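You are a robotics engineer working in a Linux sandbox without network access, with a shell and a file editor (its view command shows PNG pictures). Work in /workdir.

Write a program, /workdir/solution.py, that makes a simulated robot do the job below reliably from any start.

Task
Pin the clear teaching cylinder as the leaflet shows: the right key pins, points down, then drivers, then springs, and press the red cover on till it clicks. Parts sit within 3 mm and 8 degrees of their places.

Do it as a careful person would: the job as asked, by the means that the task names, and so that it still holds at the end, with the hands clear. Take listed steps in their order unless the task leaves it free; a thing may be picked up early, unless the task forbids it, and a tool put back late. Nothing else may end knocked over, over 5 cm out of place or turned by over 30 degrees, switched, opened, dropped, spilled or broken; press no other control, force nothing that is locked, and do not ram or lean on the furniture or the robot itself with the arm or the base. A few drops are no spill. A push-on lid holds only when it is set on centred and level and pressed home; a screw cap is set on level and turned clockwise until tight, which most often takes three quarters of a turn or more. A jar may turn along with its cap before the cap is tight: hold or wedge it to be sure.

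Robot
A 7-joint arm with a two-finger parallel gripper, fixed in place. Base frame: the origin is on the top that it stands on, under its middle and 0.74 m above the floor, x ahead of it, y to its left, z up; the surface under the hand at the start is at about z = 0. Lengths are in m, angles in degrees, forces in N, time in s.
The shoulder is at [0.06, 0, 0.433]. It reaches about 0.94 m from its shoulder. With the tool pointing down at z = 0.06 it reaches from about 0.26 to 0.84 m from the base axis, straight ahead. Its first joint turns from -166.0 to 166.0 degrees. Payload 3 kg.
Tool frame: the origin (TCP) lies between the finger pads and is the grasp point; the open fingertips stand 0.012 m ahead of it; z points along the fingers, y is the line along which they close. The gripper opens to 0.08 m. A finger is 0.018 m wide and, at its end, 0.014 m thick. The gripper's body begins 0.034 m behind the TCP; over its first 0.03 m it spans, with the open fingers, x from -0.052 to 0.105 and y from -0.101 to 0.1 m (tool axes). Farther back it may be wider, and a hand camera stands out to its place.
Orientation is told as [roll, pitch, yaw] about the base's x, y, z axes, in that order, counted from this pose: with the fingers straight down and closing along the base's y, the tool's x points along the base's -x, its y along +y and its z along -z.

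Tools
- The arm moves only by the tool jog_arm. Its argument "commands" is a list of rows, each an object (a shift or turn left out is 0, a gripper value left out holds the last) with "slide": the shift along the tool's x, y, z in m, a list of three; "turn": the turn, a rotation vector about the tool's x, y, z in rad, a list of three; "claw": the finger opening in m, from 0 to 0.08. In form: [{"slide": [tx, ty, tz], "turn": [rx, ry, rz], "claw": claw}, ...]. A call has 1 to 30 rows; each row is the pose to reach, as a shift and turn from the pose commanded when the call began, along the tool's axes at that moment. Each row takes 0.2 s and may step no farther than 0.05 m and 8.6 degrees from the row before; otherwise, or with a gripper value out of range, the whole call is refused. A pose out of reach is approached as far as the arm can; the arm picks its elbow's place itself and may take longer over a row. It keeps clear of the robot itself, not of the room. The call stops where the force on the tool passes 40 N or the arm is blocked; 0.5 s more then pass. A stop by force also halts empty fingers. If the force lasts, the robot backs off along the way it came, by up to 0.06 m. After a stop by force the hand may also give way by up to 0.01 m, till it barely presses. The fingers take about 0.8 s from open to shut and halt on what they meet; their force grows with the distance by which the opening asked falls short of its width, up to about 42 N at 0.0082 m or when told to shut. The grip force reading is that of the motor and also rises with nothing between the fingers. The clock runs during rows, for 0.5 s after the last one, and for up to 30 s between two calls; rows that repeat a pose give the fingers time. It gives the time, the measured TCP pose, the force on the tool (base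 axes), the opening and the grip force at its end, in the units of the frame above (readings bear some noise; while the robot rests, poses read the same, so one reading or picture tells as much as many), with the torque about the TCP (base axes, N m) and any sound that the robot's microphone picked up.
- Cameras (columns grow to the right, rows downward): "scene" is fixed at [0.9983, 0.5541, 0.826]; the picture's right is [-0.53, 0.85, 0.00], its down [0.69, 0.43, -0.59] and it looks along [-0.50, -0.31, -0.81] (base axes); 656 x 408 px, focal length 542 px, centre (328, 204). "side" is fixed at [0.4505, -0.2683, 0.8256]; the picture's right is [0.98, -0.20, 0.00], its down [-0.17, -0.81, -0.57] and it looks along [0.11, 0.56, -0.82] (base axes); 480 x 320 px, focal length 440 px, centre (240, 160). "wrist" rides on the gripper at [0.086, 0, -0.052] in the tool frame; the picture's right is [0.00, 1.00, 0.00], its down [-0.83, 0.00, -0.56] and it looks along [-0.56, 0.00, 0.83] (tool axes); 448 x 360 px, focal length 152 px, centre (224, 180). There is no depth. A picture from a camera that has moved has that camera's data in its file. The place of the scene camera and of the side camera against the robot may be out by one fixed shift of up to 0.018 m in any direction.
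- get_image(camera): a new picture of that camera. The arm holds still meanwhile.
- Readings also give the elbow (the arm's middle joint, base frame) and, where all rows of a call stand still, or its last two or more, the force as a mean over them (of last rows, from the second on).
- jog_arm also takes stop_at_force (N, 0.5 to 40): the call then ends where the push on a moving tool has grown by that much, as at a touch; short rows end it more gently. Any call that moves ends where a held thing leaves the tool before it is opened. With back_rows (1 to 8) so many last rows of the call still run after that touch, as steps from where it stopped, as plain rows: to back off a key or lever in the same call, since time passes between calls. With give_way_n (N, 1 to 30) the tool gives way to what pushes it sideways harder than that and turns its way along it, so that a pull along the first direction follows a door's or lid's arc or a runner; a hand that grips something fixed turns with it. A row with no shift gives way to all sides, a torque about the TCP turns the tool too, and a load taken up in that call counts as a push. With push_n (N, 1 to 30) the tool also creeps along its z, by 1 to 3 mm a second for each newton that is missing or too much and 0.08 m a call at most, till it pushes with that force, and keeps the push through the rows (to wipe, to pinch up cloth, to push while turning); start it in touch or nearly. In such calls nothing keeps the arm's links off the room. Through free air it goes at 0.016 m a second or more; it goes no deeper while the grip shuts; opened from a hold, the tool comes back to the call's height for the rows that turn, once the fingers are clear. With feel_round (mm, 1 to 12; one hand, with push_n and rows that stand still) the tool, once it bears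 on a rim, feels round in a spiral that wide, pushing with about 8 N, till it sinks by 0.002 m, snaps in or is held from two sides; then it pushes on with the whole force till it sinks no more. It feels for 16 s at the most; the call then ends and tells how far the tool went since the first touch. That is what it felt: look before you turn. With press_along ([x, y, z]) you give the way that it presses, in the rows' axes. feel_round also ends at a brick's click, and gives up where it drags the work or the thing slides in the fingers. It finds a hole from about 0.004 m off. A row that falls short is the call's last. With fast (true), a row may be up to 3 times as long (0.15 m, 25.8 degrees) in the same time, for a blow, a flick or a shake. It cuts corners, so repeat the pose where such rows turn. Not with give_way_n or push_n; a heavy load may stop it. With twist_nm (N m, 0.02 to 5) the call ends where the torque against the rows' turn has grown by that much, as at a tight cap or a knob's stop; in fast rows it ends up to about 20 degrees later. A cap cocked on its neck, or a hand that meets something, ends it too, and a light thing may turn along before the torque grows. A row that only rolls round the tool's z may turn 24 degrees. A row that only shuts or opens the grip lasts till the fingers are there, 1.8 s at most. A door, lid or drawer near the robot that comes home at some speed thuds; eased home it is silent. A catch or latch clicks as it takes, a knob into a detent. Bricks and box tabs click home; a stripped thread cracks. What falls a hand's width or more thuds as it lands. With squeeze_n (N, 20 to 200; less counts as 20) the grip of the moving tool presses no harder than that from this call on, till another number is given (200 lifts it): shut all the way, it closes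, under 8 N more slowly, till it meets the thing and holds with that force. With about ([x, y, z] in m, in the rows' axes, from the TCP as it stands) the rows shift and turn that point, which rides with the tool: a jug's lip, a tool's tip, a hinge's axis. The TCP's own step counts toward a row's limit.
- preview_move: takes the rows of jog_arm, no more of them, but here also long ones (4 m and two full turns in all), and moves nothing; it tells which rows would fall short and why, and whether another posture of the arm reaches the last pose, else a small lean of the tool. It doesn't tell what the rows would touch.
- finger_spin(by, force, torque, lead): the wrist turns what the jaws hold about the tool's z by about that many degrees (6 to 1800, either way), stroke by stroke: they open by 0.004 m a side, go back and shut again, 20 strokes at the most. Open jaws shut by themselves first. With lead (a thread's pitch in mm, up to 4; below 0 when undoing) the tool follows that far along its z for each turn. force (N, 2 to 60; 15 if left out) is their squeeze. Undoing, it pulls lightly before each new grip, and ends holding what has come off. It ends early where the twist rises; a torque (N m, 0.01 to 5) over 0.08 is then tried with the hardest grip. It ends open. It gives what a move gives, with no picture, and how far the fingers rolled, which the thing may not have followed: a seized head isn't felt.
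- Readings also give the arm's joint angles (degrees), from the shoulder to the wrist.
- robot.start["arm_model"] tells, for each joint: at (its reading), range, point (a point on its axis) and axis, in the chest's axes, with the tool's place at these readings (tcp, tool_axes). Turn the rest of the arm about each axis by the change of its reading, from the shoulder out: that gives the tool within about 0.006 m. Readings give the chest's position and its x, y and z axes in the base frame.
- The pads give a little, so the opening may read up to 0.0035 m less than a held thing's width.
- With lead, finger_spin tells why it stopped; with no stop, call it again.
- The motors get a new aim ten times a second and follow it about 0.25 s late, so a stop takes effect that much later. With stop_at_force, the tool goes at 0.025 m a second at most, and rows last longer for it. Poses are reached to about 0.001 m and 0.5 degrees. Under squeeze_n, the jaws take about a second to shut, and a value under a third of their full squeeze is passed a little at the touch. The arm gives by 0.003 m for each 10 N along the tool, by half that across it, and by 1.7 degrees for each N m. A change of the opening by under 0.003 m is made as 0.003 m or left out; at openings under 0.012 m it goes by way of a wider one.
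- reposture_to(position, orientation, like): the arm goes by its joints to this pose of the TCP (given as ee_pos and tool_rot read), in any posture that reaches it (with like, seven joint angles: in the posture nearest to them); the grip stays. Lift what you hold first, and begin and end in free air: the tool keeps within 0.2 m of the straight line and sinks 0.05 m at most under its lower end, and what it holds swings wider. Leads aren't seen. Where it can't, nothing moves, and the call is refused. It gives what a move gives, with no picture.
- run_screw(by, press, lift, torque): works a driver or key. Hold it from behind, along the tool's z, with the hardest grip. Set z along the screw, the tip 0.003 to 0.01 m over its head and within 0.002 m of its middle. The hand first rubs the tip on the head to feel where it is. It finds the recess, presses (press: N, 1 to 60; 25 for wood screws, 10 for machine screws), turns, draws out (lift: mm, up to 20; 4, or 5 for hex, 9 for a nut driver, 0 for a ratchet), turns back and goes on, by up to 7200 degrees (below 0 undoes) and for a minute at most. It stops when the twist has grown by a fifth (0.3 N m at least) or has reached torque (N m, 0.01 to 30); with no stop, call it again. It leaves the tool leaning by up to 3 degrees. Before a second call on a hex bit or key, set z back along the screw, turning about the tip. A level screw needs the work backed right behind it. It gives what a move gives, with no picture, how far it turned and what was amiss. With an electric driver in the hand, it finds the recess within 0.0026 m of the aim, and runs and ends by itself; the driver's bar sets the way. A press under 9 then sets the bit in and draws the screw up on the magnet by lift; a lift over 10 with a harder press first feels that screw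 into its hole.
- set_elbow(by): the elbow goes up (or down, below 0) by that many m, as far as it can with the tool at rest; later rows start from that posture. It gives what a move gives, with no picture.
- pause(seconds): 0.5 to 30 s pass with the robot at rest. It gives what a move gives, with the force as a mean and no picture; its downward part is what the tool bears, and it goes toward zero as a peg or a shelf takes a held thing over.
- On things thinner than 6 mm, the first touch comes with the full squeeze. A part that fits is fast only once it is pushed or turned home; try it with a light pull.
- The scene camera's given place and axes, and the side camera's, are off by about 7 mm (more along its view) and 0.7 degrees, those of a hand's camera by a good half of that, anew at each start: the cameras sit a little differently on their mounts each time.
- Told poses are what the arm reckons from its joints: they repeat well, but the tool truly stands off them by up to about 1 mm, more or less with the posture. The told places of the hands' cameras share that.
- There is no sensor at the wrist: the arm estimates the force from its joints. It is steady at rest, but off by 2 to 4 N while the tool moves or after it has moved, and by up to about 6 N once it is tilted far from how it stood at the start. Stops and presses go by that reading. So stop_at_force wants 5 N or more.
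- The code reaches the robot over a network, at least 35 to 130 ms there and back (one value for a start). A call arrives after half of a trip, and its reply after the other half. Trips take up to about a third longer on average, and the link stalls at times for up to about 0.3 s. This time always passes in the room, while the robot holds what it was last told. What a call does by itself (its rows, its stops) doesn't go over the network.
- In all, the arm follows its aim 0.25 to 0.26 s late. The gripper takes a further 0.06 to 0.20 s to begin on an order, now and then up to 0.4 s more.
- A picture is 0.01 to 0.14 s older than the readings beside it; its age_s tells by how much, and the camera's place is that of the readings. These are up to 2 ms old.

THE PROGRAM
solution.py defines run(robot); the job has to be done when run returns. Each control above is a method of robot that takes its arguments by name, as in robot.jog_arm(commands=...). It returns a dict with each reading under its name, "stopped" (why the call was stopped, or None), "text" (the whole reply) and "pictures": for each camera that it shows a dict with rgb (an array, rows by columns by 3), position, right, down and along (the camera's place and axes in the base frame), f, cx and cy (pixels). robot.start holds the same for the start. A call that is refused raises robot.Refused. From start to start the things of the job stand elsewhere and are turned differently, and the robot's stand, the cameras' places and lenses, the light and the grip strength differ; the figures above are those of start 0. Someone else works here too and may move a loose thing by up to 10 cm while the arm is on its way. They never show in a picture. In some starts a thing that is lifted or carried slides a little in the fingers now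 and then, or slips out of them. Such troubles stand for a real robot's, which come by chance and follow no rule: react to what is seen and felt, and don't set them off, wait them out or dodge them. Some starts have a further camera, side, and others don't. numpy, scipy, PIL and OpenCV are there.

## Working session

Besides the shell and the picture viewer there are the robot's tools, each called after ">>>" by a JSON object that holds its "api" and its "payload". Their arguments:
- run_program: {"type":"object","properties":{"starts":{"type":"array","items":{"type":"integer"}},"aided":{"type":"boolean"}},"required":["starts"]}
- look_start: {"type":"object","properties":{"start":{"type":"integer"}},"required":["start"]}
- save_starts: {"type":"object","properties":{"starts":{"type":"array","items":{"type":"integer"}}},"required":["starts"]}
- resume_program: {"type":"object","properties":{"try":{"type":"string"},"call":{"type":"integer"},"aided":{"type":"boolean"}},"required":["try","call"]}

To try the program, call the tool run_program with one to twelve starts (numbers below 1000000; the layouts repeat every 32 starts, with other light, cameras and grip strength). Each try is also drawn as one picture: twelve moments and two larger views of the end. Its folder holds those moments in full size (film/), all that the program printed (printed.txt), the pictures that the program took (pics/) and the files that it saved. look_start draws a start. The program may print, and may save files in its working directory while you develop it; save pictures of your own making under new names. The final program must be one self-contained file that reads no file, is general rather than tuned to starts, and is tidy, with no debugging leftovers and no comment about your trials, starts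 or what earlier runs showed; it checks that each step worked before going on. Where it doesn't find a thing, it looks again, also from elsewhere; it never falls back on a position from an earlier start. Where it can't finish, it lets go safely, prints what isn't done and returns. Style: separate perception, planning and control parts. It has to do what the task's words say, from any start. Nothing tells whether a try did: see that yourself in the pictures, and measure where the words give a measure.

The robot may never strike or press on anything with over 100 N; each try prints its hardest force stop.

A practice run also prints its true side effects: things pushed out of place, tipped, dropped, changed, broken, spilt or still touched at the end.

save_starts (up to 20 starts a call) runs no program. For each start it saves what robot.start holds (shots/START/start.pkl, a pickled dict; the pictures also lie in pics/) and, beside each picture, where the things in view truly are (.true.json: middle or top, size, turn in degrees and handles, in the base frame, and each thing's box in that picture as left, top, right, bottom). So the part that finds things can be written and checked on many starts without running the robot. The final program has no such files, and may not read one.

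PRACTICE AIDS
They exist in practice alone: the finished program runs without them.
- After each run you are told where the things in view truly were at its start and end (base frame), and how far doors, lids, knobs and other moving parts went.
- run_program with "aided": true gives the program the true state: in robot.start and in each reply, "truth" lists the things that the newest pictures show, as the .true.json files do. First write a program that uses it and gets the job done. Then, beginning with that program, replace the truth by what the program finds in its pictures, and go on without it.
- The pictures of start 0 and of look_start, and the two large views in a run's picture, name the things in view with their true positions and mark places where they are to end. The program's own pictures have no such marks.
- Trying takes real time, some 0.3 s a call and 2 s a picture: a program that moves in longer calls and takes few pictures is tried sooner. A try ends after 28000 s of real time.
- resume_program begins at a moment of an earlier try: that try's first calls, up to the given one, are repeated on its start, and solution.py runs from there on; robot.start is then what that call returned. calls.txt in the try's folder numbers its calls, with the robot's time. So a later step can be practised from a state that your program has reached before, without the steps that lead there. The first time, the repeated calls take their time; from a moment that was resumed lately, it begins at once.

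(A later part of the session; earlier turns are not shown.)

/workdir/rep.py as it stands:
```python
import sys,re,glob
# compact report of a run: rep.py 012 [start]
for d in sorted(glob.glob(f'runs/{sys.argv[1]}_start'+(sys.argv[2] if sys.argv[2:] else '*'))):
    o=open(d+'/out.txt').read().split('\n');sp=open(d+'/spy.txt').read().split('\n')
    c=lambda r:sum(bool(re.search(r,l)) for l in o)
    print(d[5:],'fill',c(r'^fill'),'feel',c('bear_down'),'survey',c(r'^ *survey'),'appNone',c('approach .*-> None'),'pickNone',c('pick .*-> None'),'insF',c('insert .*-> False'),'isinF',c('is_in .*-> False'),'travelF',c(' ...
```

>>> {"api": "run_program", "payload": {"starts": [0,1], "aided": true}}

```text
start 0: the program ran to its end; ended at 1773 s after 933 calls; force stops 0; side effects: none; picture: runs/018_start0/film.png
truly, at the start (base frame, m): green key pin middle [0.558, 0.313, 0.018], turned 45.0 degrees; brass driver pin middle [0.33, 0.094, 0.015], turned 20.0 degrees; pin spring middle [0.684, 0.303, 0.012], turned 45.0 degrees; red key pin middle [0.496, 0.251, 0.015], turned 45.0 degrees; brass driver pin middle [0.316, 0.133, 0.015], turned 20.0 degrees; pin spring middle [0.637, 0.242, 0.012], turned 179.0 degrees; purple key pin middle [0.53, 0.118, 0.017], turned 90.0 degrees; brass driver pin middle [0.302, 0.173, 0.015], turned 20.0 degrees; pin spring middle [0.594, 0.425, 0.016], turned 42.0 degrees; yellow key pin middle [0.527, 0.282, 0.017], turned 45.0 degrees; brass driver pin middle [0.288, 0.212, 0.015], turned 20.0 degrees; pin spring middle [0.563, 0.393, 0.012], turned -92.0 degrees; blue key pin middle [0.562, 0.153, 0.016], turned -22.0 degrees; brass driver pin middle [0.273, 0.252, 0.015], turned 20.0 degrees; pin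 spring middle [0.485, 0.511, 0.012], turned -103.0 degrees; red spring cover middle [0.629, 0.53, 0.008], turned 116.0 degrees
truly, at the end (base frame, m): green key pin middle [0.416, 0.323, 0.067], turned 179.0 degrees; brass driver pin middle [0.445, 0.354, 0.092], turned 108.0 degrees; pin spring middle [0.684, 0.303, 0.012], turned 45.0 degrees; red key pin middle [0.431, 0.338, 0.07], turned -124.0 degrees; brass driver pin middle [0.461, 0.368, 0.092], turned -145.0 degrees; pin spring middle [0.637, 0.242, 0.012], turned 179.0 degrees; purple key pin middle [0.445, 0.354, 0.064], turned 38.0 degrees; brass driver pin middle [0.416, 0.324, 0.092], turned 88.0 degrees; pin spring middle [0.594, 0.425, 0.016], turned 42.0 degrees; yellow key pin middle [0.461, 0.369, 0.069], turned -11.0 degrees; brass driver pin middle [0.431, 0.338, 0.092], turned 97.0 degrees; pin spring middle [0.563, 0.393, 0.012], turned -92.0 degrees; blue key pin middle [0.476, 0.384, 0.066], turned -115.0 degrees; brass driver pin middle [0.292, 0.393, 0.007], turned 98.0 degrees; pin spring middle [0.485, 0.511, 0.012], turned -103.0 degrees; red spring cover middle [0.629, 0.53, 0.008], turned 116.0 degrees
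Stopped: no driver could be put into chamber 5. Not done: driver in chamber 5, spring in chamber 1, spring in chamber 2, spring in chamber 3, spring in chamber 4, spring in chamber 5, the cover.

start 1: the program ran to its end; ended at 2546 s after 1460 calls; force stops 0; side effects: none; picture: runs/018_start1/film.png
truly, at the start (base frame, m): green key pin middle [0.616, -0.323, 0.018], turned 0.0 degrees; brass driver pin middle [0.338, -0.368, 0.015], turned -16.0 degrees; pin spring middle [0.613, -0.441, 0.012], turned 24.0 degrees; red key pin middle [0.528, -0.323, 0.015], turned 0.0 degrees; brass driver pin middle [0.349, -0.327, 0.015], turned -16.0 degrees; pin spring middle [0.723, -0.386, 0.016], turned 1.0 degrees; purple key pin middle [0.567, -0.438, 0.017], turned -107.0 degrees; brass driver pin middle [0.361, -0.287, 0.015], turned -16.0 degrees; pin spring middle [0.722, -0.344, 0.016], turned 1.0 degrees; yellow key pin middle [0.572, -0.323, 0.017], turned 0.0 degrees; brass driver pin middle [0.372, -0.246, 0.015], turned -16.0 degrees; pin spring middle [0.721, -0.302, 0.016], turned 1.0 degrees; blue key pin middle [0.454, -0.414, 0.016], turned 135.0 degrees; brass driver pin middle [0.383, -0.206, 0.015], turned -16.0 degrees; pin spring middle [0.734, -0.161, 0.012], turned -85.0 degrees; red spring cover middle [0.847, -0.27, 0.008], turned 158.0 degrees
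truly, at the end (base frame, m): green key pin middle [0.52, -0.211, 0.067], turned -59.0 degrees; brass driver pin middle [0.521, -0.21, 0.092], turned -84.0 degrees; pin spring middle [0.583, -0.213, 0.115], turned -1.0 degrees; red key pin middle [0.542, -0.212, 0.07], turned 5.0 degrees; brass driver pin middle [0.563, -0.212, 0.092], turned -87.0 degrees; pin spring middle [0.542, -0.211, 0.115], turned -52.0 degrees; purple key pin middle [0.563, -0.212, 0.064], turned -129.0 degrees; brass driver pin middle [0.542, -0.212, 0.092], turned -103.0 degrees; pin spring middle [0.514, -0.383, 0.018], turned -47.0 degrees; yellow key pin middle [0.584, -0.213, 0.069], turned 167.0 degrees; brass driver pin middle [0.605, -0.214, 0.092], turned -84.0 degrees; pin spring middle [0.52, -0.21, 0.115], turned 79.0 degrees; blue key pin middle [0.605, -0.214, 0.066], turned 81.0 degrees; brass driver pin middle [0.584, -0.213, 0.092], turned 42.0 degrees; pin spring middle [0.562, -0.212, 0.115], turned -42.0 degrees; red spring cover middle [0.847, -0.27, 0.008], turned 158.0 degrees
Stopped: no spring could be put into chamber 5. Not done: spring in chamber 5, the cover.
```

```bash
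cd /workdir && python3 rep.py 018; grep -v "check_cyl\|^ *tour\|let_go" runs/018_start0/out.txt | cut -c1-260 | sed 's/F(.*S([^)]*) 1 2//' | head -150
```

```text
018_start0 fill 9 feel 4 survey 28 appNone 4 pickNone 0 insF 7 isinF 2 travelF 0 moveF 0 elbow 16 heard [('118', 'thud'), ('211', 'thud'), ('310', 'thud'), ('361', 'thud'), ('445', 'thud'), ('534', 'thud')] hard [] left [] []
018_start1 fill 14 feel 3 survey 27 appNone 14 pickNone 8 insF 9 isinF 13 travelF 0 moveF 2 elbow 23 heard [('43', 'thud'), ('115', 'thud'), ('170', 'thud'), ('264', 'thud'), ('335', 'thud'), ('579', 'thud'), ('753', 'thud'), ('862', 'thud')] hard [] left ['382', '514'] []
  circle_cylinder #1-12 F(461.1 359.7 44.0) [] -> [4]
 find_cylinder #0-12 -> [4]
 survey #29-29 [12] -> None  spring_-153^53(648.1 361.4 14.8 0.40) spring_-119^26(905.8 821.5 14.4 0.39) TRUE
prepare #0-29 -> None
 approach #29-36 opt[green(558.7 313.3 18.0 0.51) P(558.7 313.3 30.0|135 0 0) g28] green(558.7 313.3 18.0 0.51) -> opt[green(557.4 313.2 18.0 0.53) P(557.4 313.2 30.0|135 0 0) g28] err [-0.6  0.3 -0. ] green 
 pick #36-39 opt[green(557.4 313.2 18.0 0.53) P(557.4 313.2 30.0|135 0 0) g28] -> green_-0^-90(-0.0 0.0 12.7 0.53)
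DROPPED ('green', 0) P(453.5 321.1 180.0|135 0 -0)
 insert #39-42 green_-0^-90(-0.0 0.0 12.7 0.53) 0 -> False
 survey #58-58 [7] -> None  spring_139(531.4 189.1 7.0 0.42) spring_-42^48(567.5 452.9 14.8 0.41) TRUE ('green ke', [0.508, 0.263, 0.025], 46.0, 180)
 all_on_table #58-58 green -> True
 approach #58-68 pinch[green(509.7 263.7 18.0 0.28) P(509.6 263.0 35.0|-97 39 0) g30] green(509.7 263.7 18.0 0.28) -> pinch[green(508.2 261.9 18.0 0.67) P(508.1 261.2 35.0|-97 39 0) g30] err [-5.3  0.3  4.7] green 
 pick #68-71 pinch[green(508.2 261.9 18.0 0.67) P(508.1 261.2 35.0|-97 39 0) g30] -> green_0^-51(-9.4 -0.0 13.6 0.67)
 lay_down #71-78 green_0^-51(-9.4 -0.0 13.6 0.67) -> True
 approach #78-87 opt[green_-53(402.9 141.5 7.0 0.67) P(409.2 133.2 17.0|-53 37 0) g28] green_-53(402.9 141.5 7.0 0.67) -> None
 approach #87-97 opt[green_126(407.4 134.8 7.0 0.70) P(402.2 142.0 16.5|126 22 0) g28] green_126(407.4 134.8 7.0 0.70) -> opt[green_127(407.6 134.4 7.0 0.79) P(402.3 141.4 16.5|127 22 0) g28] err [-0.5  0.1 -0.2] green 
 pick #97-100 opt[green_127(407.6 134.4 7.0 0.79) P(402.3 141.4 16.5|127 22 0) g28] -> green_-180^-22(4.2 0.0 11.8 0.79)
  lower #103-104 P(422.3 317.2 142.3|135 -68 0) -> False P(423.1 317.5 146.5|134 -68 1) [-2.3, -0.7, 1.1] 
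  bear_down #104-105 -> False P(422.5 316.4 140.5|134 -68 1) [-2.7, -4.2, 3.1] it sank and bears again, or is held from two sides
 insert #100-107 green_-180^-22(4.2 0.0 11.8 0.79) 0 -> True
 is_in #107-108 green 0 -> True
fill #29-108 green 0 -> None
 approach #108-113 opt[red(495.9 251.2 15.0 0.32) P(495.9 251.2 25.5|135 0 0) g28] red(495.9 251.2 15.0 0.32) -> opt[red(494.8 251.3 15.0 0.62) P(494.8 251.3 25.5|135 0 0) g28] err [-1.   0.7  0. ] red ke
 pick #113-116 opt[red(494.8 251.3 15.0 0.62) P(494.8 251.3 25.5|135 0 0) g28] -> red_0^-90(-0.4 -0.0 11.2 0.62)
DROPPED ('red', 1) P(477.4 275.0 179.9|135 0 0)
 insert #116-119 red_0^-90(-0.4 -0.0 11.2 0.62) 1 -> False
 survey #139-139 [8] -> None  TRUE ('red key ', [0.478, 0.274, 0.011], 56.0, 180)
 all_on_table #139-139 red -> True
 approach #139-145 pinch[red(478.9 273.9 11.0 0.62) P(478.0 274.8 24.6|135 -24 0) g30] red(478.9 273.9 11.0 0.62) -> pinch[red(478.9 273.3 11.0 0.62) P(478.0 274.1 24.6|135 -24 0) g30] err [ 1.1 -0.1 -0.5] red ke
 pick #145-148 pinch[red(478.9 273.3 11.0 0.62) P(478.0 274.1 24.6|135 -24 0) g30] -> red_-180^-66(7.0 0.0 12.2 0.62)
 lay_down #148-154 red_-180^-66(7.0 0.0 12.2 0.62) -> True
 approach #154-161 opt[red_45(402.9 56.6 7.0 0.62) P(410.2 64.0 17.0|45 37 0) g28] red_45(402.9 56.6 7.0 0.62) -> None
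 approach #161-169 pinch[red_-136(400.4 59.1 7.0 0.76) P(400.4 59.1 14.0|43 0 0) g30] red_-136(400.4 59.1 7.0 0.76) -> pinch[red_-135(401.5 60.1 7.0 0.76) P(401.5 60.1 14.0|45 0 0) g30] err [0.3 0.4 0. ] red ke
 pick #169-172 pinch[red_-135(401.5 60.1 7.0 0.76) P(401.5 60.1 14.0|45 0 0) g30] -> red_0(-0.5 0.0 7.2 0.76)
 lay_down #172-178 red_0(-0.5 0.0 7.2 0.76) -> True
 approach #178-186 opt[red_45(402.9 99.0 7.0 0.76) P(410.2 106.4 17.0|45 37 0) g28] red_45(402.9 99.0 7.0 0.76) -> opt[red_45(404.1 99.6 7.0 0.79) P(411.5 106.9 17.0|45 37 0) g28] err [-0.4  0.3 -0.3] red ke
 pick #186-189 opt[red_45(404.1 99.6 7.0 0.79) P(411.5 106.9 17.0|45 37 0) g28] -> red_-180^-37(2.6 -0.0 14.1 0.79)
 insert #189-197 red_-180^-37(2.6 -0.0 14.1 0.79) 1 -> True
 is_in #197-198 red 1 -> True
fill #108-198 red 1 -> None
 approach #198-206 opt[purple(529.8 117.7 17.0 0.62) P(529.8 117.7 32.0|45 0 0) g28] purple(529.8 117.7 17.0 0.62) -> opt[purple(529.7 118.2 17.0 0.63) P(529.7 118.2 32.0|45 0 0) g28] err [0.1 0.3 0. ] purple
 pick #206-209 opt[purple(529.7 118.2 17.0 0.63) P(529.7 118.2 32.0|45 0 0) g28] -> purple_-0^-90(0.1 0.0 14.8 0.63)
DROPPED ('purple', 2) P(471.4 281.2 180.0|107 0 -0)
 insert #209-212 purple_-0^-90(0.1 0.0 14.8 0.63) 2 -> False
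 survey #232-232 [8] -> None  yellow_-138^62(529.1 284.5 19.6 0.50) purple_-74(483.9 242.7 17.0 0.56) spring_136(384.7 254.7 7.0 0.45) TRUE ('purple k', [0.483, 0.243, 0.018], -164.0, 90)
 all_on_table #232-232 purple -> True
 approach #232-238 pinch[purple_-74(483.9 242.7 17.0 0.56) P(483.5 243.9 26.0|107 -16 0) g30] purple_-74(483.9 242.7 17.0 0.56) -> None
 approach #238-244 pinch[purple_-74(481.0 246.6 17.0 0.56) P(480.7 247.4 25.1|107 -8 0) g30] purple_-74(481.0 246.6 17.0 0.56) -> pinch[purple_-74(482.2 243.2 17.0 0.56) P(482.0 243.9 25.1|107 -8 0) g30] err [-0.2  0.7  1. ] purple
 pick #244-247 pinch[purple_-74(482.2 243.2 17.0 0.56) P(482.0 243.9 25.1|107 -8 0) g30] -> purple_0^-8(1.7 -0.0 8.1 0.56)
 lay_down #247-252 purple_0^-8(1.7 -0.0 8.1 0.56) -> True
 approach #252-260 opt[purple_-73(402.9 141.5 7.0 0.56) P(405.7 132.1 16.9|-73 30 0) g28] purple_-73(402.9 141.5 7.0 0.56) -> opt[purple_-73(400.7 140.2 7.0 0.67) P(403.6 130.8 16.9|-73 30 0) g28] err [-0.6 -0.5 -0.4] purple
 pick #260-263 opt[purple_-73(400.7 140.2 7.0 0.67) P(403.6 130.8 16.9|-73 30 0) g28] -> purple_-180^-30(3.1 -0.0 13.9 0.67)
  lower #269-270 P(452.8 346.2 143.3|135 -60 0) -> False P(453.0 346.0 150.4|134 -60 1) [-2.5, -3.0, 0.3] 
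  bear_down #270-271 -> False P(453.7 344.7 141.5|136 -60 0) [-1.8, -2.5, 0.4] it sank and bears again, or is held from two sides
 insert #263-273 purple_-180^-30(3.1 -0.0 13.9 0.67) 2 -> True
 is_in #273-274 purple 2 -> True
fill #198-274 purple 2 -> None
 approach #274-280 pinch[yellow_-138^62(529.1 284.5 19.6 0.50) P(526.6 283.2 35.1|162 -8 0) g39] yellow_-138^62(529.1 284.5 19.6 0.50) -> pinch[yellow_-136^75(526.3 282.1 18.9 0.54) P(523.8 280.8 34.3|162 -8 0) g39] err [-0.3 -1.1 -1.8] yellow
 pick #280-283 pinch[yellow_-136^75(526.3 282.1 18.9 0.54) P(523.8 280.8 34.3|162 -8 0) g39] -> yellow_180^-75(3.6 -0.0 15.4 0.54)
  lower #287-288 P(437.5 116.0 17.5|-17 50 0) -> False P(438.4 116.5 18.8|-17 50 -0) [-0.9, -1.9, 1.7] 
 lay_down #283-290 yellow_180^-75(3.6 -0.0 15.4 0.54) -> True
 approach #290-297 opt[yellow_-17(424.1 120.2 7.0 0.54) P(434.0 117.1 17.0|-17 37 0) g28] yellow_-17(424.1 120.2 7.0 0.54) -> None
 approach #297-305 opt[yellow_-17(427.9 118.3 7.0 0.74) P(437.9 115.2 17.0|-17 37 0) g28] yellow_-17(427.9 118.3 7.0 0.74) -> opt[yellow_-14(427.9 118.4 7.0 0.74) P(438.0 115.8 17.0|-14 37 0) g28] err [-0.  -0.6 -0. ] yellow
 pick #305-308 opt[yellow_-14(427.9 118.4 7.0 0.74) P(438.0 115.8 17.0|-14 37 0) g28] -> yellow_-180^-37(2.7 -0.0 14.5 0.74)
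DROPPED ('yellow', 3) P(445.1 171.7 180.2|20 17 0)
 insert #308-311 yellow_-180^-37(2.7 -0.0 14.5 0.74) 3 -> False
 survey #329-329 [8] -> None  yellow_27(432.3 164.4 7.0 0.67) spring_-70^51(512.2 341.9 20.1 0.38) spring_136(343.9 293.5 7.0 0.34) TRUE ('yellow k', [0.432, 0.164, 0.007], -64.0, 90)
 all_on_table #329-329 yellow -> True
 approach #329-336 opt[yellow_27(432.3 164.4 7.0 0.67) P(441.6 169.1 17.0|27 37 0) g28] yellow_27(432.3 164.4 7.0 0.67) -> opt[yellow_25(432.9 164.1 7.0 0.74) P(442.3 168.5 17.0|25 37 0) g28] err [-0.6 -0.3 -0.5] yellow
 pick #336-339 opt[yellow_25(432.9 164.1 7.0 0.74) P(442.3 168.5 17.0|25 37 0) g28] -> yellow_-180^-37(1.9 0.0 14.7 0.74)
 insert #339-347 yellow_-180^-37(1.9 0.0 14.7 0.74) 3 -> True
 is_in #347-348 yellow 3 -> True
fill #274-348 yellow 3 -> None
 approach #348-356 opt[blue(561.8 152.1 15.5 0.68) P(561.8 152.1 29.0|45 0 0) g28] blue(561.8 152.1 15.5 0.68) -> opt[blue(561.7 152.5 15.5 0.74) P(561.7 152.5 29.0|45 0 0) g28] err [ 0.6 -0.2  0.5] blue k
 pick #356-359 opt[blue(561.7 152.5 15.5 0.74) P(561.7 152.5 29.0|45 0 0) g28] -> blue_180^-90(0.6 0.0 13.9 0.74)
DROPPED ('blue', 4) P(516.6 272.8 179.9|92 -0 0)
 insert #359-362 blue_180^-90(0.6 0.0 13.9 0.74) 4 -> False
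 survey #378-378 [7] -> None  blue_-135(430.3 249.7 7.0 0.62) driver_101^32(287.8 210.2 15.9 0.27) spring_154(531.8 187.0 7.0 0.41) spring_-47^48(567.5 453.4 15.1 0.40) TRUE ('blue key', [0.431, 0.251, 0.
 all_on_table #378-378 blue -> True
 approach #378-386 pinch[blue_-135(430.3 249.7 7.0 0.62) P(434.9 245.0 16.9|-45 43 0) g47] blue_-135(430.3 249.7 7.0 0.62) -> pinch[blue_-135(431.4 250.8 7.0 0.62) P(436.0 246.1 16.9|-45 43 0) g47] err [-0.3  0.1 -0.3] blue k
 pick #386-389 pinch[blue_-135(431.4 250.8 7.0 0.62) P(436.0 246.1 16.9|-45 43 0) g47] -> blue_-90(-1.3 -0.0 11.5 0.62)
 lay_down #389-394 blue_-90(-1.3 -0.0 11.5 0.62) -> True
 approach #394-401 opt[blue_-90(445.3 141.4 7.0 0.62) P(445.3 131.0 17.0|-90 37 0) g28] blue_-90(445.3 141.4 7.0 0.62) -> opt[blue_-90(444.2 140.8 7.0 0.72) P(444.1 130.4 17.0|-90 37 0) g28] err [-1.   0.2 -0.7] blue k
 pick #401-404 opt[blue_-90(444.2 140.8 7.0 0.72) P(444.1 130.4 17.0|-90 37 0) g28] -> blue_180^-37(1.2 0.0 14.5 0.72)
  lower #410-411 P(482.8 375.6 143.9|135 -53 0) -> False P(482.9 375.6 149.0|135 -53 -0) [-1.0, -3.2, 2.0] 
  bear_down #411-412 -> False P(482.5 374.9 142.1|135 -53 0) [-1.8, -1.4, 2.8] it sank and bears again, or is held from two sides
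 insert #404-414 blue_180^-37(1.2 0.0 14.5 0.72) 4 -> True
 is_in #414-415 blue 4 -> True
fill #348-415 blue 4 -> None
 approach #415-423 opt[driver(301.8 172.8 15.0 0.55) P(301.9 173.2 26.5|68 7 0) g28] driver(301.8 172.8 15.0 0.55) -> opt[driver(301.6 172.6 15.0 0.57) P(301.8 173.1 26.5|68 7 0) g28] err [0.5 0.2 0.1] brass 
 pick #423-426 opt[driver(301.6 172.6 15.0 0.57) P(301.8 173.1 26.5|68 7 0) g28] -> driver_-0^-83(-0.5 0.0 11.4 0.57)
 insert #426-432 driver_-0^-83(-0.5 0.0 11.4 0.57) 0 -> True
 is_in #432-433 driver 0 -> True
fill #415-433 driver 0 -> None
 approach #433-440 opt[driver(273.2 251.1 15.0 0.41) P(273.2 251.1 25.5|142 0 0) g28] driver(273.2 251.1 15.0 0.41) -> opt[driver(273.1 251.6 15.0 0.58) P(273.1 251.6 25.5|142 0 0) g28] err [0.3 0.3 0. ] brass 
 pick #440-443 opt[driver(273.1 251.6 15.0 0.58) P(273.1 251.6 25.5|142 0 0) g28] -> driver_180^-90(0.3 0.0 10.5 0.58)
DROPPED ('driver', 1) P(334.0 286.0 180.1|140 -0 0)
 insert #443-446 driver_180^-90(0.3 0.0 10.5 0.58) 1 -> False
 survey #466-466 [8] -> None  TRUE ('brass dr', [0.292, 0.393, 0.007], 98.0, 90)
 all_on_table #466-466 driver -> False
 is_in #466-470 driver 1 -> False
 clear_top #470-487 driver -> False
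 approach #487-495 opt[driver(287.9 212.3 15.0 0.44) P(288.1 212.8 26.5|60 7 0) g28] driver(287.9 212.3 15.0 0.44) -> opt[driver(287.6 212.2 15.0 0.56) P(287.8 212.6 26.5|60 7 0) g28] err [0.  0.4 0. ] brass 
 pick #495-498 opt[driver(287.6 212.2 15.0 0.56) P(287.8 212.6 26.5|60 7 0) g28] -> driver_0^-83(-0.4 -0.0 11.1 0.56)
 insert #498-504 driver_0^-83(-0.4 -0.0 11.1 0.56) 1 -> True
 is_in #504-505 driver 1 -> True
fill #433-505 driver 1 -> None
 approach #505-512 opt[driver(330.6 94.2 15.0 0.43) P(331.3 95.0 27.4|45 15 0) g28] driver(330.6 94.2 15.0 0.43) -> opt[driver(330.5 93.9 15.0 0.56) P(331.2 94.7 27.4|45 15 0) g28] err [-0.3 -0.4 -0.1] brass 
 pick #512-515 opt[driver(330.5 93.9 15.0 0.56) P(331.2 94.7 27.4|45 15 0) g28] -> driver_0^-75(-2.9 -0.0 12.1 0.56)
 insert #515-521 driver_0^-75(-2.9 -0.0 12.1 0.56) 2 -> True
 is_in #521-522 driver 2 -> True
fill #505-522 driver 2 -> None
 approach #522-529 opt[driver(316.5 133.0 15.0 0.42) P(316.8 133.4 26.5|53 7 0) g28] driver(316.5 133.0 15.0 0.42) -> opt[driver(315.8 133.4 15.0 0.56) P(316.1 133.8 26.5|53 7 0) g28] err [-0.2  0.4 -0. ] brass 
 pick #529-532 opt[driver(315.8 133.4 15.0 0.56) P(316.1 133.8 26.5|53 7 0) g28] -> driver_0^-83(-0.9 0.0 11.9 0.56)
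DROPPED ('driver', 3) P(424.0 309.8 179.8|114 7 0)
 insert #532-535 driver_0^-83(-0.9 0.0 11.9 0.56) 3 -> False
 survey #554-554 [8] -> None  driver_143(475.2 284.0 7.0 0.56) spring_136(384.1 255.2 7.0 0.47) spring_135(526.9 191.0 7.0 0.44) TRUE ('brass dr', [0.475, 0.283, 0.007], 50.0, 90) ('brass dr', [0.292, 0.3
 all_on_table #554-554 driver -> False
 is_in #554-558 driver 3 -> False
 clear_top #558-575 driver -> False
 approach #575-581 pinch[driver_143(475.2 284.0 7.0 0.56) P(474.2 284.7 20.6|143 -24 0) g30] driver_143(475.2 284.0 7.0 0.56) -> pinch[driver_138(471.4 285.2 7.0 0.56) P(470.5 286.0 20.6|139 -24 0) g30] err [-3.8  0.7  1.7] brass 
 pick #581-584 pinch[driver_138(471.4 285.2 7.0 0.56) P(470.5 286.0 20.6|139 -24 0) g30] -> driver_-180^24(6.4 0.0 11.6 0.56)
 lay_down #584-589 driver_-180^24(6.4 0.0 11.6 0.56) -> True
 approach #589-597 opt[driver_49(424.7 120.3 7.0 0.56) P(431.5 128.1 17.0|49 37 0) g28] driver_-131(424.7 120.3 7.0 0.56) -> opt[driver_49(427.5 122.5 7.0 0.65) P(434.4 130.4 17.0|49 37 0) g28] err [-0.1  0.7 -0.1] brass 
 pick #597-600 opt[driver_49(427.5 122.5 7.0 0.65) P(434.4 130.4 17.0|49 37 0) g28] -> driver_180^-37(2.1 -0.0 14.2 0.65)
  lower #605-606 P(467.2 361.5 143.9|135 -53 0) -> False P(467.1 361.4 147.1|135 -53 1) [-1.9, -2.7, -1.4] 
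  bear_down #606-607 -> False P(466.7 361.0 142.1|137 -53 -0) [-0.2, -2.3, 0.0] it sank and bears again, or is held from two sides
 insert #600-609 driver_180^-37(2.1 -0.0 14.2 0.65) 3 -> True
 is_in #609-610 driver 3 -> True
fill #522-610 driver 3 -> None
 choose #610-610 driver 4 -> None
 survey #629-629 [8] -> None  driver_6(291.8 392.8 7.0 0.60) spring_-81^55(437.8 206.7 10.1 0.38) spring_-62^51(452.8 281.9 22.1 0.38) TRUE ('brass dr', [0.292, 0.393, 0.007], 98.0, 90)
 choose #629-629 driver 4 -> None
 survey #643-643 [7] -> None  spring_-47^48(567.8 453.0 15.8 0.40) TRUE ('brass dr', [0.292, 0.393, 0.007], 98.0, 90)
 choose #643-643 driver 4 -> None
 survey #661-661 [8] -> None  spring_79^53(317.0 136.6 16.1 0.50) TRUE ('brass dr', [0.292, 0.393, 0.007], 98.0, 90)
 choose #661-661 driver 4 -> None
 survey #677-677 [8] -> None  spring_-100^51(383.8 254.4 10.4 0.50) spring_-56^21(520.0 192.8 14.7 0.49) TRUE ('brass dr', [0.292, 0.393, 0.007], 98.0, 90)
 choose #677-677 driver 4 -> None
 survey #693-693 [8] -> None  blue_175^37(913.2 820.0 18.8 0.20) spring_-100^25(749.8 747.8 7.9 0.39) spring_-70^50(512.1 341.9 20.1 0.36) TRUE ('brass dr', [0.292, 0.393, 0.007], 98.0, 90)
 choose #693-693 driver 4 -> None
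 survey #707-707 [7] -> None  spring_-42^48(567.4 453.4 14.4 0.41) TRUE ('brass dr', [0.292, 0.393, 0.007], 98.0, 90)
 choose #707-707 driver 4 -> None
 survey #725-725 [8] -> None  spring_78^54(331.0 95.3 14.1 0.58) spring_79^53(316.8 136.6 16.1 0.51) TRUE ('brass dr', [0.292, 0.393, 0.007], 98.0, 90)
 choose #725-725 driver 4 -> None
 survey #741-741 [8] -> None  spring_-178^51(562.4 455.8 16.3 0.44) spring_129(383.9 256.8 7.0 0.43) TRUE ('brass dr', [0.292, 0.393, 0.007], 98.0, 90)
 choose #741-741 driver 4 -> None
 survey #757-757 [8] -> None  spring_-99^22(748.5 749.2 7.9 0.43) spring_138^51(648.6 364.6 14.7 0.42) TRUE ('brass dr', [0.292, 0.393, 0.007], 98.0, 90)
 choose #757-757 driver 4 -> None
 survey #771-771 [7] -> None  spring_-60^28(528.1 183.3 12.0 0.40) spring_-47^48(567.1 453.2 15.4 0.38) TRUE ('brass dr', [0.292, 0.393, 0.007], 98.0, 90)
 choose #771-771 driver 4 -> None
```

```bash
cd /workdir && grep -v "check_cyl\|^ *tour\|let_go\|all_on_table.*True\|^fill" runs/018_start1/out.txt | sed 's/F(.*S([^)]*) 1 2//; s/\] [a-z]*[_(][^ ]* [^ ]* [^ ]* [^ ]*) ->/] ->/; s/pick \(#[0-9-]*\) .* -> /pick \1 -> /' | cut -c1-230 | awk 'NR>3' | grep -v "is_in.*True" | head -140
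```

```text
prepare #0-30 -> None
 approach #30-38 opt[green(616.2 -323.5 18.0 0.47) P(616.2 -323.5 30.0|90 0 0) g28] -> opt[green(616.3 -322.7 18.0 0.57) P(616.3 -322.7 30.0|90 0 0) g28] err [-0.3 -0.3 -0. ] green 
 pick #38-41 -> green_180^-90(-0.2 0.0 12.1 0.57)
DROPPED ('green', 0) P(572.7 -271.8 179.6|90 -0 0)
 insert #41-44 green_180^-90(-0.2 0.0 12.1 0.57) 0 -> False
 survey #62-62 [8] -> None  yellow_-53^50(568.3 -320.8 19.7 0.42) green_3(641.0 -283.3 7.0 0.63) spring_-145^51(603.0 -270.6 17.2 0.34) spring_133^36(687.9 -580.9 7.9 0.32) TRUE ('green ke', [0.641, -0.284, 0.007], -88.0, 90)
 approach #62-67 pinch[green_3(641.0 -283.3 7.0 0.63) P(640.6 -282.1 16.6|108 -24 0) g36] -> pinch[green_2?(641.2 -283.3 7.0 0.63) P(640.9 -282.1 16.6|106 -24 0) g36] err [-0.5 -0.4  0.2] green 
 pick #67-70 -> green_-90?(4.8 0.0 9.2 0.63)
  lower #73-74 P(266.5 -279.6 16.7|-74 0 0) -> False P(266.4 -280.1 16.9|-74 0 -0) [-1.9, 1.1, -0.5] 
 lay_down #70-76 green_-90?(4.8 0.0 9.2 0.63) -> True
 approach #76-83 opt[green_-164(265.2 -275.1 7.0 0.63) P(255.2 -278.0 17.0|-164 37 0) g28] -> None
 approach #83-92 opt[green_-176(264.7 -275.2 7.0 0.71) P(255.9 -275.8 16.5|4 -22 0) g28] -> opt[green_-176(265.2 -275.3 7.0 0.71) P(256.4 -275.9 16.5|4 -22 0) g28] err [-0.2 -0.3  0.1] green 
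 pick #92-95 -> green_0^-22(-4.8 0.0 12.4 0.71)
 insert #95-103 green_0^-22(-4.8 0.0 12.4 0.71) 0 -> True
 approach #104-110 opt[red(530.5 -322.5 15.0 0.40) P(530.3 -322.9 26.5|60 -7 0) g28] -> opt[red(529.1 -321.4 15.0 0.56) P(528.8 -321.8 26.5|60 -7 0) g28] err [-1.9 -0.2  0.2] red ke
 pick #110-113 -> red_-180^-83(0.8 0.0 11.6 0.56)
DROPPED ('red', 1) P(531.6 -303.0 179.9|65 -7 -0)
 insert #113-116 red_-180^-83(0.8 0.0 11.6 0.56) 1 -> False
 survey #136-136 [8] -> None  red_8(418.8 -428.4 7.0 0.69) spring_130^53(724.7 -427.5 14.3 0.40) spring_131^18(943.3 -507.6 15.0 0.21) TRUE ('red key ', [0.419, -0.428, 0.007], -84.0, 90)
 approach #136-143 opt[red_8(418.8 -428.4 7.0 0.69) P(427.6 -427.1 16.5|8 22 0) g28] -> opt[red_7(419.1 -427.7 7.0 0.78) P(427.8 -426.6 16.5|7 22 0) g28] err [-0.1  0.3 -0. ] red ke
 pick #143-146 -> red_180^-22(4.1 -0.0 12.6 0.78)
 insert #146-155 red_180^-22(4.1 -0.0 12.6 0.78) 1 -> True
 approach #156-165 opt[purple(567.6 -438.4 17.0 0.57) P(567.6 -438.4 32.0|-15 0 0) g28] -> opt[purple(567.5 -437.9 17.0 0.59) P(567.5 -437.9 32.0|-15 0 0) g28] err [-0.5  0.3  0. ] purple
 pick #165-168 -> purple_180^-90(0.1 -0.0 14.3 0.59)
DROPPED ('purple', 2) P(566.6 -360.0 180.3|-41 -0 0)
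 insert #168-171 purple_180^-90(0.1 -0.0 14.3 0.59) 2 -> False
 survey #190-190 [8] -> None  yellow_175^61(576.6 -323.7 19.6 0.42) purple_138(543.1 -287.5 7.0 0.57) spring_85(454.8 -246.5 17.0 0.30) TRUE ('purple k', [0.542, -0.288, 0.007], -133.0, 90)
 approach #190-196 pinch[purple_138(543.1 -287.5 7.0 0.57) P(543.0 -286.3 20.6|93 -24 0) g50] -> pinch[purple_136(541.8 -286.8 7.0 0.57) P(541.8 -285.6 20.6|92 -24 0) g50] err [-1.1  0.2  0.5] purple
 pick #196-199 -> purple_180^24(6.6 0.0 12.3 0.57)
 lay_down #199-204 purple_180^24(6.6 0.0 12.3 0.57) -> True
 approach #204-211 opt[purple_1(264.7 -274.2 7.0 0.57) P(273.6 -274.0 16.5|1 22 0) g28] -> opt[purple_-0(265.3 -273.7 7.0 0.66) P(274.1 -273.7 16.5|-0 22 0) g28] err [-0.3  0.3 -0.1] purple
 pick #211-214 -> purple_-180^-22(5.3 -0.0 11.7 0.66)
 insert #214-222 purple_-180^-22(5.3 -0.0 11.7 0.66) 2 -> True
 approach #223-228 pinch[yellow_175^61(576.6 -323.7 19.6 0.42) P(573.9 -322.8 35.1|123 -8 0) g39] -> None
 approach #228-234 pinch[yellow_166^73(572.7 -325.0 18.1 0.55) P(570.9 -323.9 33.2|121 -8 0) g35] -> pinch[yellow_153^78(573.0 -325.3 18.3 0.56) P(571.1 -324.2 33.4|121 -8 0) g35] err [ 0.5 -0.7 -1.4] yellow
 pick #234-237 -> yellow_180^-72(4.0 -0.0 14.5 0.56)
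  lower #241-242 P(278.1 -187.7 16.4|-15 50 0) -> False P(278.3 -188.6 17.9|-15 50 -0) [-2.6, 1.2, 0.6] 
 lay_down #237-244 yellow_180^-72(4.0 -0.0 14.5 0.56) -> True
 approach #244-251 opt[yellow_-15(264.9 -184.2 7.0 0.56) P(275.0 -186.8 17.0|-15 37 0) g28] -> None
 approach #251-259 opt[yellow_-12(268.6 -188.3 7.0 0.70) P(278.8 -190.4 17.0|-12 37 0) g28] -> opt[yellow_-13(268.7 -188.4 7.0 0.72) P(278.9 -190.8 17.0|-13 37 0) g28] err [-0.6 -0.2 -0.5] yellow
 pick #259-262 -> yellow_-180^-37(2.1 0.0 15.4 0.72)
DROPPED ('yellow', 3) P(308.2 -194.6 179.3|-3 28 -0)
 insert #262-265 yellow_-180^-37(2.1 0.0 15.4 0.72) 3 -> False
 survey #285-285 [8] -> None  yellow_177(316.3 -193.8 7.0 0.65) green_-132^37(1034.8 122.5 18.8 0.25) spring_96^42(724.0 -424.4 14.7 0.38) spring_88(451.2 -179.5 7.0 0.30) TRUE ('yellow k', [0.318, -0.194, 0.007], -94.0, 90)
 approach #285-292 pinch[yellow_177(316.3 -193.8 7.0 0.65) P(316.3 -193.8 14.0|-3 0 0) g30] -> pinch[yellow_177(317.9 -194.3 7.0 0.70) P(317.9 -194.3 14.0|-3 0 0) g30] err [ 0.1 -0.3  0. ] yellow
 pick #292-295 -> yellow_-0(0.2 0.0 6.5 0.70)
 lay_down #295-300 yellow_-0(0.2 0.0 6.5 0.70) -> True
 approach #300-309 opt[yellow_-93(264.5 -364.2 7.0 0.70) P(264.0 -374.6 17.0|-93 37 0) g28] -> opt[yellow_-93(264.8 -364.4 7.0 0.73) P(264.2 -374.8 17.0|-93 37 0) g28] err [-0.3  0.8 -0.2] yellow
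 pick #309-312 -> yellow_-180^-37(2.4 -0.0 14.4 0.73)
 insert #312-321 yellow_-180^-37(2.4 -0.0 14.4 0.73) 3 -> True
 approach #322-330 opt[blue(454.9 -414.0 15.5 0.63) P(454.9 -414.0 29.0|-15 0 0) g28] -> opt[blue(454.6 -414.1 15.5 0.71) P(454.6 -414.1 29.0|-15 0 0) g28] err [-0.6  0.1  0.5] blue k
 pick #330-333 -> blue_0^-90(-0.1 0.0 13.5 0.71)
DROPPED ('blue', 4) P(483.1 -375.8 180.2|-29 0 0)
 insert #333-336 blue_0^-90(-0.1 0.0 13.5 0.71) 4 -> False
 survey #355-355 [8] -> None  blue_110(470.4 -340.8 17.0 0.55) spring_-163^28(1020.8 60.4 13.3 0.37) spring_2(579.0 -270.5 17.0 0.31) TRUE ('blue key', [0.47, -0.341, 0.018], -161.0, 90)
 approach #355-362 pinch[blue_110(470.4 -340.8 17.0 0.55) P(471.2 -340.5 25.1|19 -8 0) g47] -> pinch[blue_110(470.3 -340.9 17.0 0.58) P(471.0 -340.6 25.1|19 -8 0) g47] err [-0.1 -0.   1. ] blue k
 pick #362-365 -> blue_90(2.2 -0.0 8.2 0.58)
 lay_down #365-370 blue_90(2.2 -0.0 8.2 0.58) -> True
 approach #370-379 opt[blue_-160(264.7 -304.2 7.0 0.58) P(254.9 -307.7 17.0|-160 37 0) g28] -> opt[blue_-160(264.6 -304.5 7.0 0.73) P(254.8 -308.0 17.0|-160 37 0) g28] err [-0.4  0.4 -0.3] blue k
   move #381-382 P(254.9 -308.4 31.9|-160 37 0) P(254.9 -308.4 180.0|-160 37 0) -> False P(255.6 -307.9 178.3|-160 37 0) [-1.8, -0.1, 0.5] the held thing left the tool
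  lift #381-382 -> False
 pick #379-382 -> None
 survey #401-401 [8] -> None  blue_6(231.6 -307.2 7.0 0.71) spring_125^55(723.1 -425.9 17.1 0.40) TRUE ('blue key', [0.234, -0.306, 0.007], 95.0, 90)
 approach #401-408 opt[blue_6(231.6 -307.2 7.0 0.71) P(241.9 -306.0 17.0|6 37 0) g28] -> None
 approach #408-418 opt[blue_-175(232.5 -306.8 7.0 0.72) P(222.1 -307.7 17.0|-175 37 0) g28] -> opt[blue_-175(233.8 -306.5 7.0 0.73) P(223.4 -307.4 17.0|-175 37 0) g28] err [-0.2  0.4 -0.2] blue k
 pick #418-421 -> blue_180^-38(1.4 -0.0 13.8 0.73)
 insert #421-431 blue_180^-38(1.4 -0.0 13.8 0.73) 4 -> True
 approach #432-440 opt[driver(338.8 -368.1 15.0 0.48) P(338.8 -368.1 25.5|-22 0 0) g28] -> opt[driver(338.5 -367.8 15.0 0.56) P(338.5 -367.8 25.5|-22 0 0) g28] err [-0.4  0.4  0. ] brass 
 pick #440-443 -> driver_0^-90(0.7 0.0 10.8 0.56)
 insert #443-449 driver_0^-90(0.7 0.0 10.8 0.56) 0 -> True
 approach #450-457 opt[driver(372.3 -246.7 15.0 0.48) P(372.3 -246.7 25.5|-7 0 0) g28] -> opt[driver(372.2 -246.7 15.0 0.48) P(372.2 -246.7 25.5|-7 0 0) g28] err [-0.3 -0.7  0. ] brass 
 pick #457-460 -> driver_-0^-90(0.5 0.0 11.1 0.48)
DROPPED ('driver', 1) P(496.4 -223.7 180.1|-67 0 0)
 insert #460-463 driver_-0^-90(0.5 0.0 11.1 0.48) 1 -> False
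 survey #482-482 [8] -> None  spring_86(455.0 -247.3 17.0 0.31) TRUE
 all_on_table #482-482 driver -> False
 is_in #482-486 driver 1 -> False
 clear_top #486-503 driver -> False
 approach #503-511 opt[driver(349.9 -327.9 15.0 0.51) P(349.9 -327.9 25.5|-22 0 0) g28] -> opt[driver(349.8 -327.6 15.0 0.56) P(349.8 -327.6 25.5|-22 0 0) g28] err [-0.9 -0.2  0. ] brass 
   move #513-514 P(349.8 -327.6 40.3|-23 -0 0) P(349.8 -327.6 180.0|-23 -0 0) -> False P(349.7 -327.7 97.3|-23 -0 0) [-1.6, -0.3, 0.3] the held thing left the tool
  lift #513-514 -> False
 pick #511-514 -> None
 survey #532-532 [8] -> None  driver_-149^45(499.5 -245.4 24.1 0.50) green_-131^37(1033.9 122.2 18.5 0.26) spring_96^42(724.3 -425.0 14.3 0.39) spring_-144^31(1028.4 58.4 10.9 0.30) TRUE
 approach #532-539 opt[driver(360.8 -287.0 15.0 0.52) P(360.8 -287.0 25.5|-15 0 0) g28] -> opt[driver(360.7 -286.9 15.0 0.52) P(360.7 -286.9 25.5|-15 0 0) g28] err [-0.6  0.3  0. ] brass 
 pick #539-542 -> driver_-0^-90(0.0 0.0 11.3 0.52)
 insert #542-548 driver_-0^-90(0.0 0.0 11.3 0.52) 1 -> True
 approach #549-556 opt[driver(349.5 -327.7 15.0 0.47) P(349.5 -327.7 25.5|-22 0 0) g28] -> opt[driver(349.0 -327.5 15.0 0.57) P(349.0 -327.5 25.5|-22 0 0) g28] err [0.2 0.5 0. ] brass 
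 pick #556-559 -> driver_0^-90(-0.7 -0.0 11.1 0.57)
 insert #559-565 driver_0^-90(-0.7 -0.0 11.1 0.57) 2 -> True
 approach #566-574 opt[driver(383.7 -205.6 15.0 0.40) P(383.7 -205.6 25.5|142 0 0) g28] -> opt[driver(383.4 -205.9 15.0 0.51) P(383.4 -205.9 25.5|142 0 0) g28] err [ 0.3 -0.3  0. ] brass 
 pick #574-577 -> driver_-180^-90(-0.4 -0.0 10.3 0.51)
DROPPED ('driver', 3) P(528.0 -212.3 179.9|105 -0 -0)
 insert #577-580 driver_-180^-90(-0.4 -0.0 10.3 0.51) 3 -> False
 survey #598-598 [8] -> None  driver_84(533.2 -263.6 17.0 0.49) driver_-131^32(499.2 -241.9 23.8 0.39) spring_-155^28(1022.5 60.5 12.6 0.39) spring_133^34(689.5 -602.5 7.9 0.35) TRUE ('brass dr', [0.532, -0.264, 0.017], -6.0, 89)
 approach #598-605 opt[driver_-96(533.2 -263.6 17.0 0.49) P(532.1 -273.1 26.8|84 -28 0) g28] -> opt[driver_-90(532.9 -263.2 17.0 0.49) P(532.9 -272.7 26.8|90 -28 0) g28] err [-0.7 -0.9  0.4] brass 
 pick #605-608 -> driver_0^-28(-3.4 0.0 13.0 0.49)
  lower #612-613 P(585.9 -204.8 143.1|90 62 0) -> False P(585.7 -204.5 143.3|91 62 1) [0.3, 0.2, 1.7] 
  bear_down #613-614 -> False P(585.8 -206.0 141.7|91 62 0) [4.4, -0.8, -0.7] it sank and bears again, or is held from two sides
 insert #608-616 driver_0^-28(-3.4 0.0 13.0 0.49) 3 -> True
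 choose #617-617 driver 4 -> None
 survey #635-635 [8] -> None  spring_133^51(724.2 -427.3 14.8 0.41) spring_25^46(340.6 -367.2 14.1 0.38) TRUE ('brass dr', [0.586, -0.215, 0.092], 44.0, 180)
 choose #635-635 driver 4 -> None
 survey #652-652 [8] -> None  spring_85^37(806.3 -673.5 16.9 0.30) TRUE ('brass dr', [0.586, -0.215, 0.092], 44.0, 180)
 choose #652-652 driver 4 -> None
 survey #668-668 [8] -> None  driver_-147^40(498.9 -244.6 24.0 0.51) green_-131^37(1034.3 122.8 18.8 0.27) spring_-149^53(536.7 -270.4 22.1 0.51) spring_99^42(723.9 -424.0 14.1 0.39) TRUE ('brass dr', [0.586, -0.215, 0.092], 44.0,
 choose #668-668 driver 4 -> None
 survey #684-684 [8] -> None  driver_-125^31(497.6 -242.0 22.9 0.39) spring_88(688.3 -634.4 7.0 0.30) TRUE ('brass dr', [0.586, -0.215, 0.092], 44.0, 180)
 choose #684-684 driver 4 -> None
 survey #701-701 [8] -> None  driver_-160^53(498.0 -246.2 23.4 0.55) spring_27^48(339.6 -367.3 14.4 0.41) spring_127^54(724.2 -427.6 14.7 0.40) TRUE ('brass dr', [0.586, -0.215, 0.092], 44.0, 180)
 approach #701-707 pinch[driver_-160^53(498.0 -246.2 23.4 0.55) P(490.4 -253.9 38.9|-130 52 0) g36] -> pinch[driver_-156^65(495.6 -246.6 21.8 0.66) P(488.1 -254.3 37.3|-130 52 0) g36] err [1.5 1.  0.5] brass 
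 pick #707-710 -> driver_-0^-60(-5.0 -0.0 20.0 0.66)
 lay_down #710-718 driver_-0^-60(-5.0 -0.0 20.0 0.66) -> True
 approach #718-727 opt[driver_5(264.9 -153.0 7.0 0.66) P(275.2 -152.0 17.0|5 37 0) g28] -> opt[driver_4(268.6 -152.3 7.0 0.66) P(278.9 -151.6 17.0|4 37 0) g28] err [-0.4 -0.4 -0.3] brass 
 pick #727-730 -> driver_-180^-37(2.7 0.0 14.2 0.66)
  lower #735-736 P(606.4 -225.1 143.9|90 -53 0) -> False P(606.3 -225.6 150.1|90 -53 0) [-4.9, 2.8, 0.5] 
  bear_down #736-737 -> False P(605.5 -223.4 142.6|90 -53 0) [-2.4, 2.2, -1.4] it sank and bears again, or is held from two sides
 insert #730-739 driver_-180^-37(2.7 0.0 14.2 0.66) 4 -> True
 approach #740-748 opt[spring(722.7 -343.9 16.0 0.71) P(722.7 -343.9 26.0|-0 0 0) g28] -> opt[spring(723.0 -344.1 16.0 0.71) P(723.0 -344.1 26.0|-0 0 0) g28] err [-1.  -0.1  0. ] pin sp
 pick #748-751 -> spring_180^-90(0.5 -0.0 10.5 0.71)
DROPPED ('spring', 0) P(656.3 -300.4 179.9|30 -0 0)
 insert #751-754 spring_180^-90(0.5 -0.0 10.5 0.71) 0 -> False
 survey #774-774 [8] -> None  spring_91^45(724.3 -424.6 15.9 0.38) spring_76(819.6 -681.1 7.0 0.30) TRUE ('pin spri', [0.514, -0.383, 0.018], -47.0, 90) ('brass dr', [0.584, -0.213, 0.092], 42.0, 180)
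 all_on_table #774-774 spring -> False
 is_in #774-778 spring 0 -> False
 clear_top #778-795 spring -> False
 approach #795-803 opt[spring(721.5 -302.0 16.0 0.69) P(721.5 -302.0 26.0|8 0 0) g28] -> opt[spring(720.8 -302.3 16.0 0.76) P(720.8 -302.3 26.0|8 0 0) g28] err [ 0.2 -0.3  0. ] pin sp
 pick #803-806 -> spring_-180^-90(0.4 0.0 10.3 0.76)
 insert #806-812 spring_-180^-90(0.4 0.0 10.3 0.76) 0 -> True
 approach #813-822 opt[spring(723.4 -385.8 16.0 0.65) P(723.4 -385.8 26.0|-37 0 0) g28] -> opt[spring(723.0 -385.8 16.0 0.75) P(723.0 -385.8 26.0|-37 0 0) g28] err [0.1 0.1 0. ] pin sp
 pick #822-825 -> spring_180^-90(0.9 -0.0 10.6 0.75)
 insert #825-831 spring_180^-90(0.9 -0.0 10.6 0.75) 1 -> True
 approach #832-840 opt[spring(735.1 -161.8 12.0 0.60) P(735.1 -161.8 22.0|45 0 0) g28] -> opt[spring(734.2 -161.7 12.0 0.71) P(734.2 -161.7 22.0|45 0 0) g28] err [ 0.4 -0.6  0. ] pin sp
 pick #840-843 -> spring_180^-90(0.3 0.0 10.9 0.71)
 insert #843-849 spring_180^-90(0.3 0.0 10.9 0.71) 2 -> True
 approach #850-857 opt[spring(614.5 -441.3 12.0 0.59) P(614.5 -441.3 22.0|-15 0 0) g28] -> opt[spring(613.6 -441.9 12.0 0.77) P(613.6 -441.9 22.0|-15 0 0) g28] err [-0.8 -0.7  0. ] pin sp
 pick #857-860 -> spring_0^-90(0.3 0.0 9.8 0.77)
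DROPPED ('spring', 3) P(599.4 -332.2 180.4|-52 0 0)
 insert #860-863 spring_0^-90(0.3 0.0 9.8 0.77) 3 -> False
 survey #881-881 [8] -> None  spring_99^42(723.9 -423.9 14.1 0.39) spring_-144^31(1027.1 58.5 11.9 0.31) spring_82(867.2 -510.1 7.0 0.28) TRUE ('pin spri', [0.514, -0.383, 0.018], -47.0, 90) ('brass dr', [0.584, -0.213, 0.092], 42
 all_on_table #881-881 spring -> False
```

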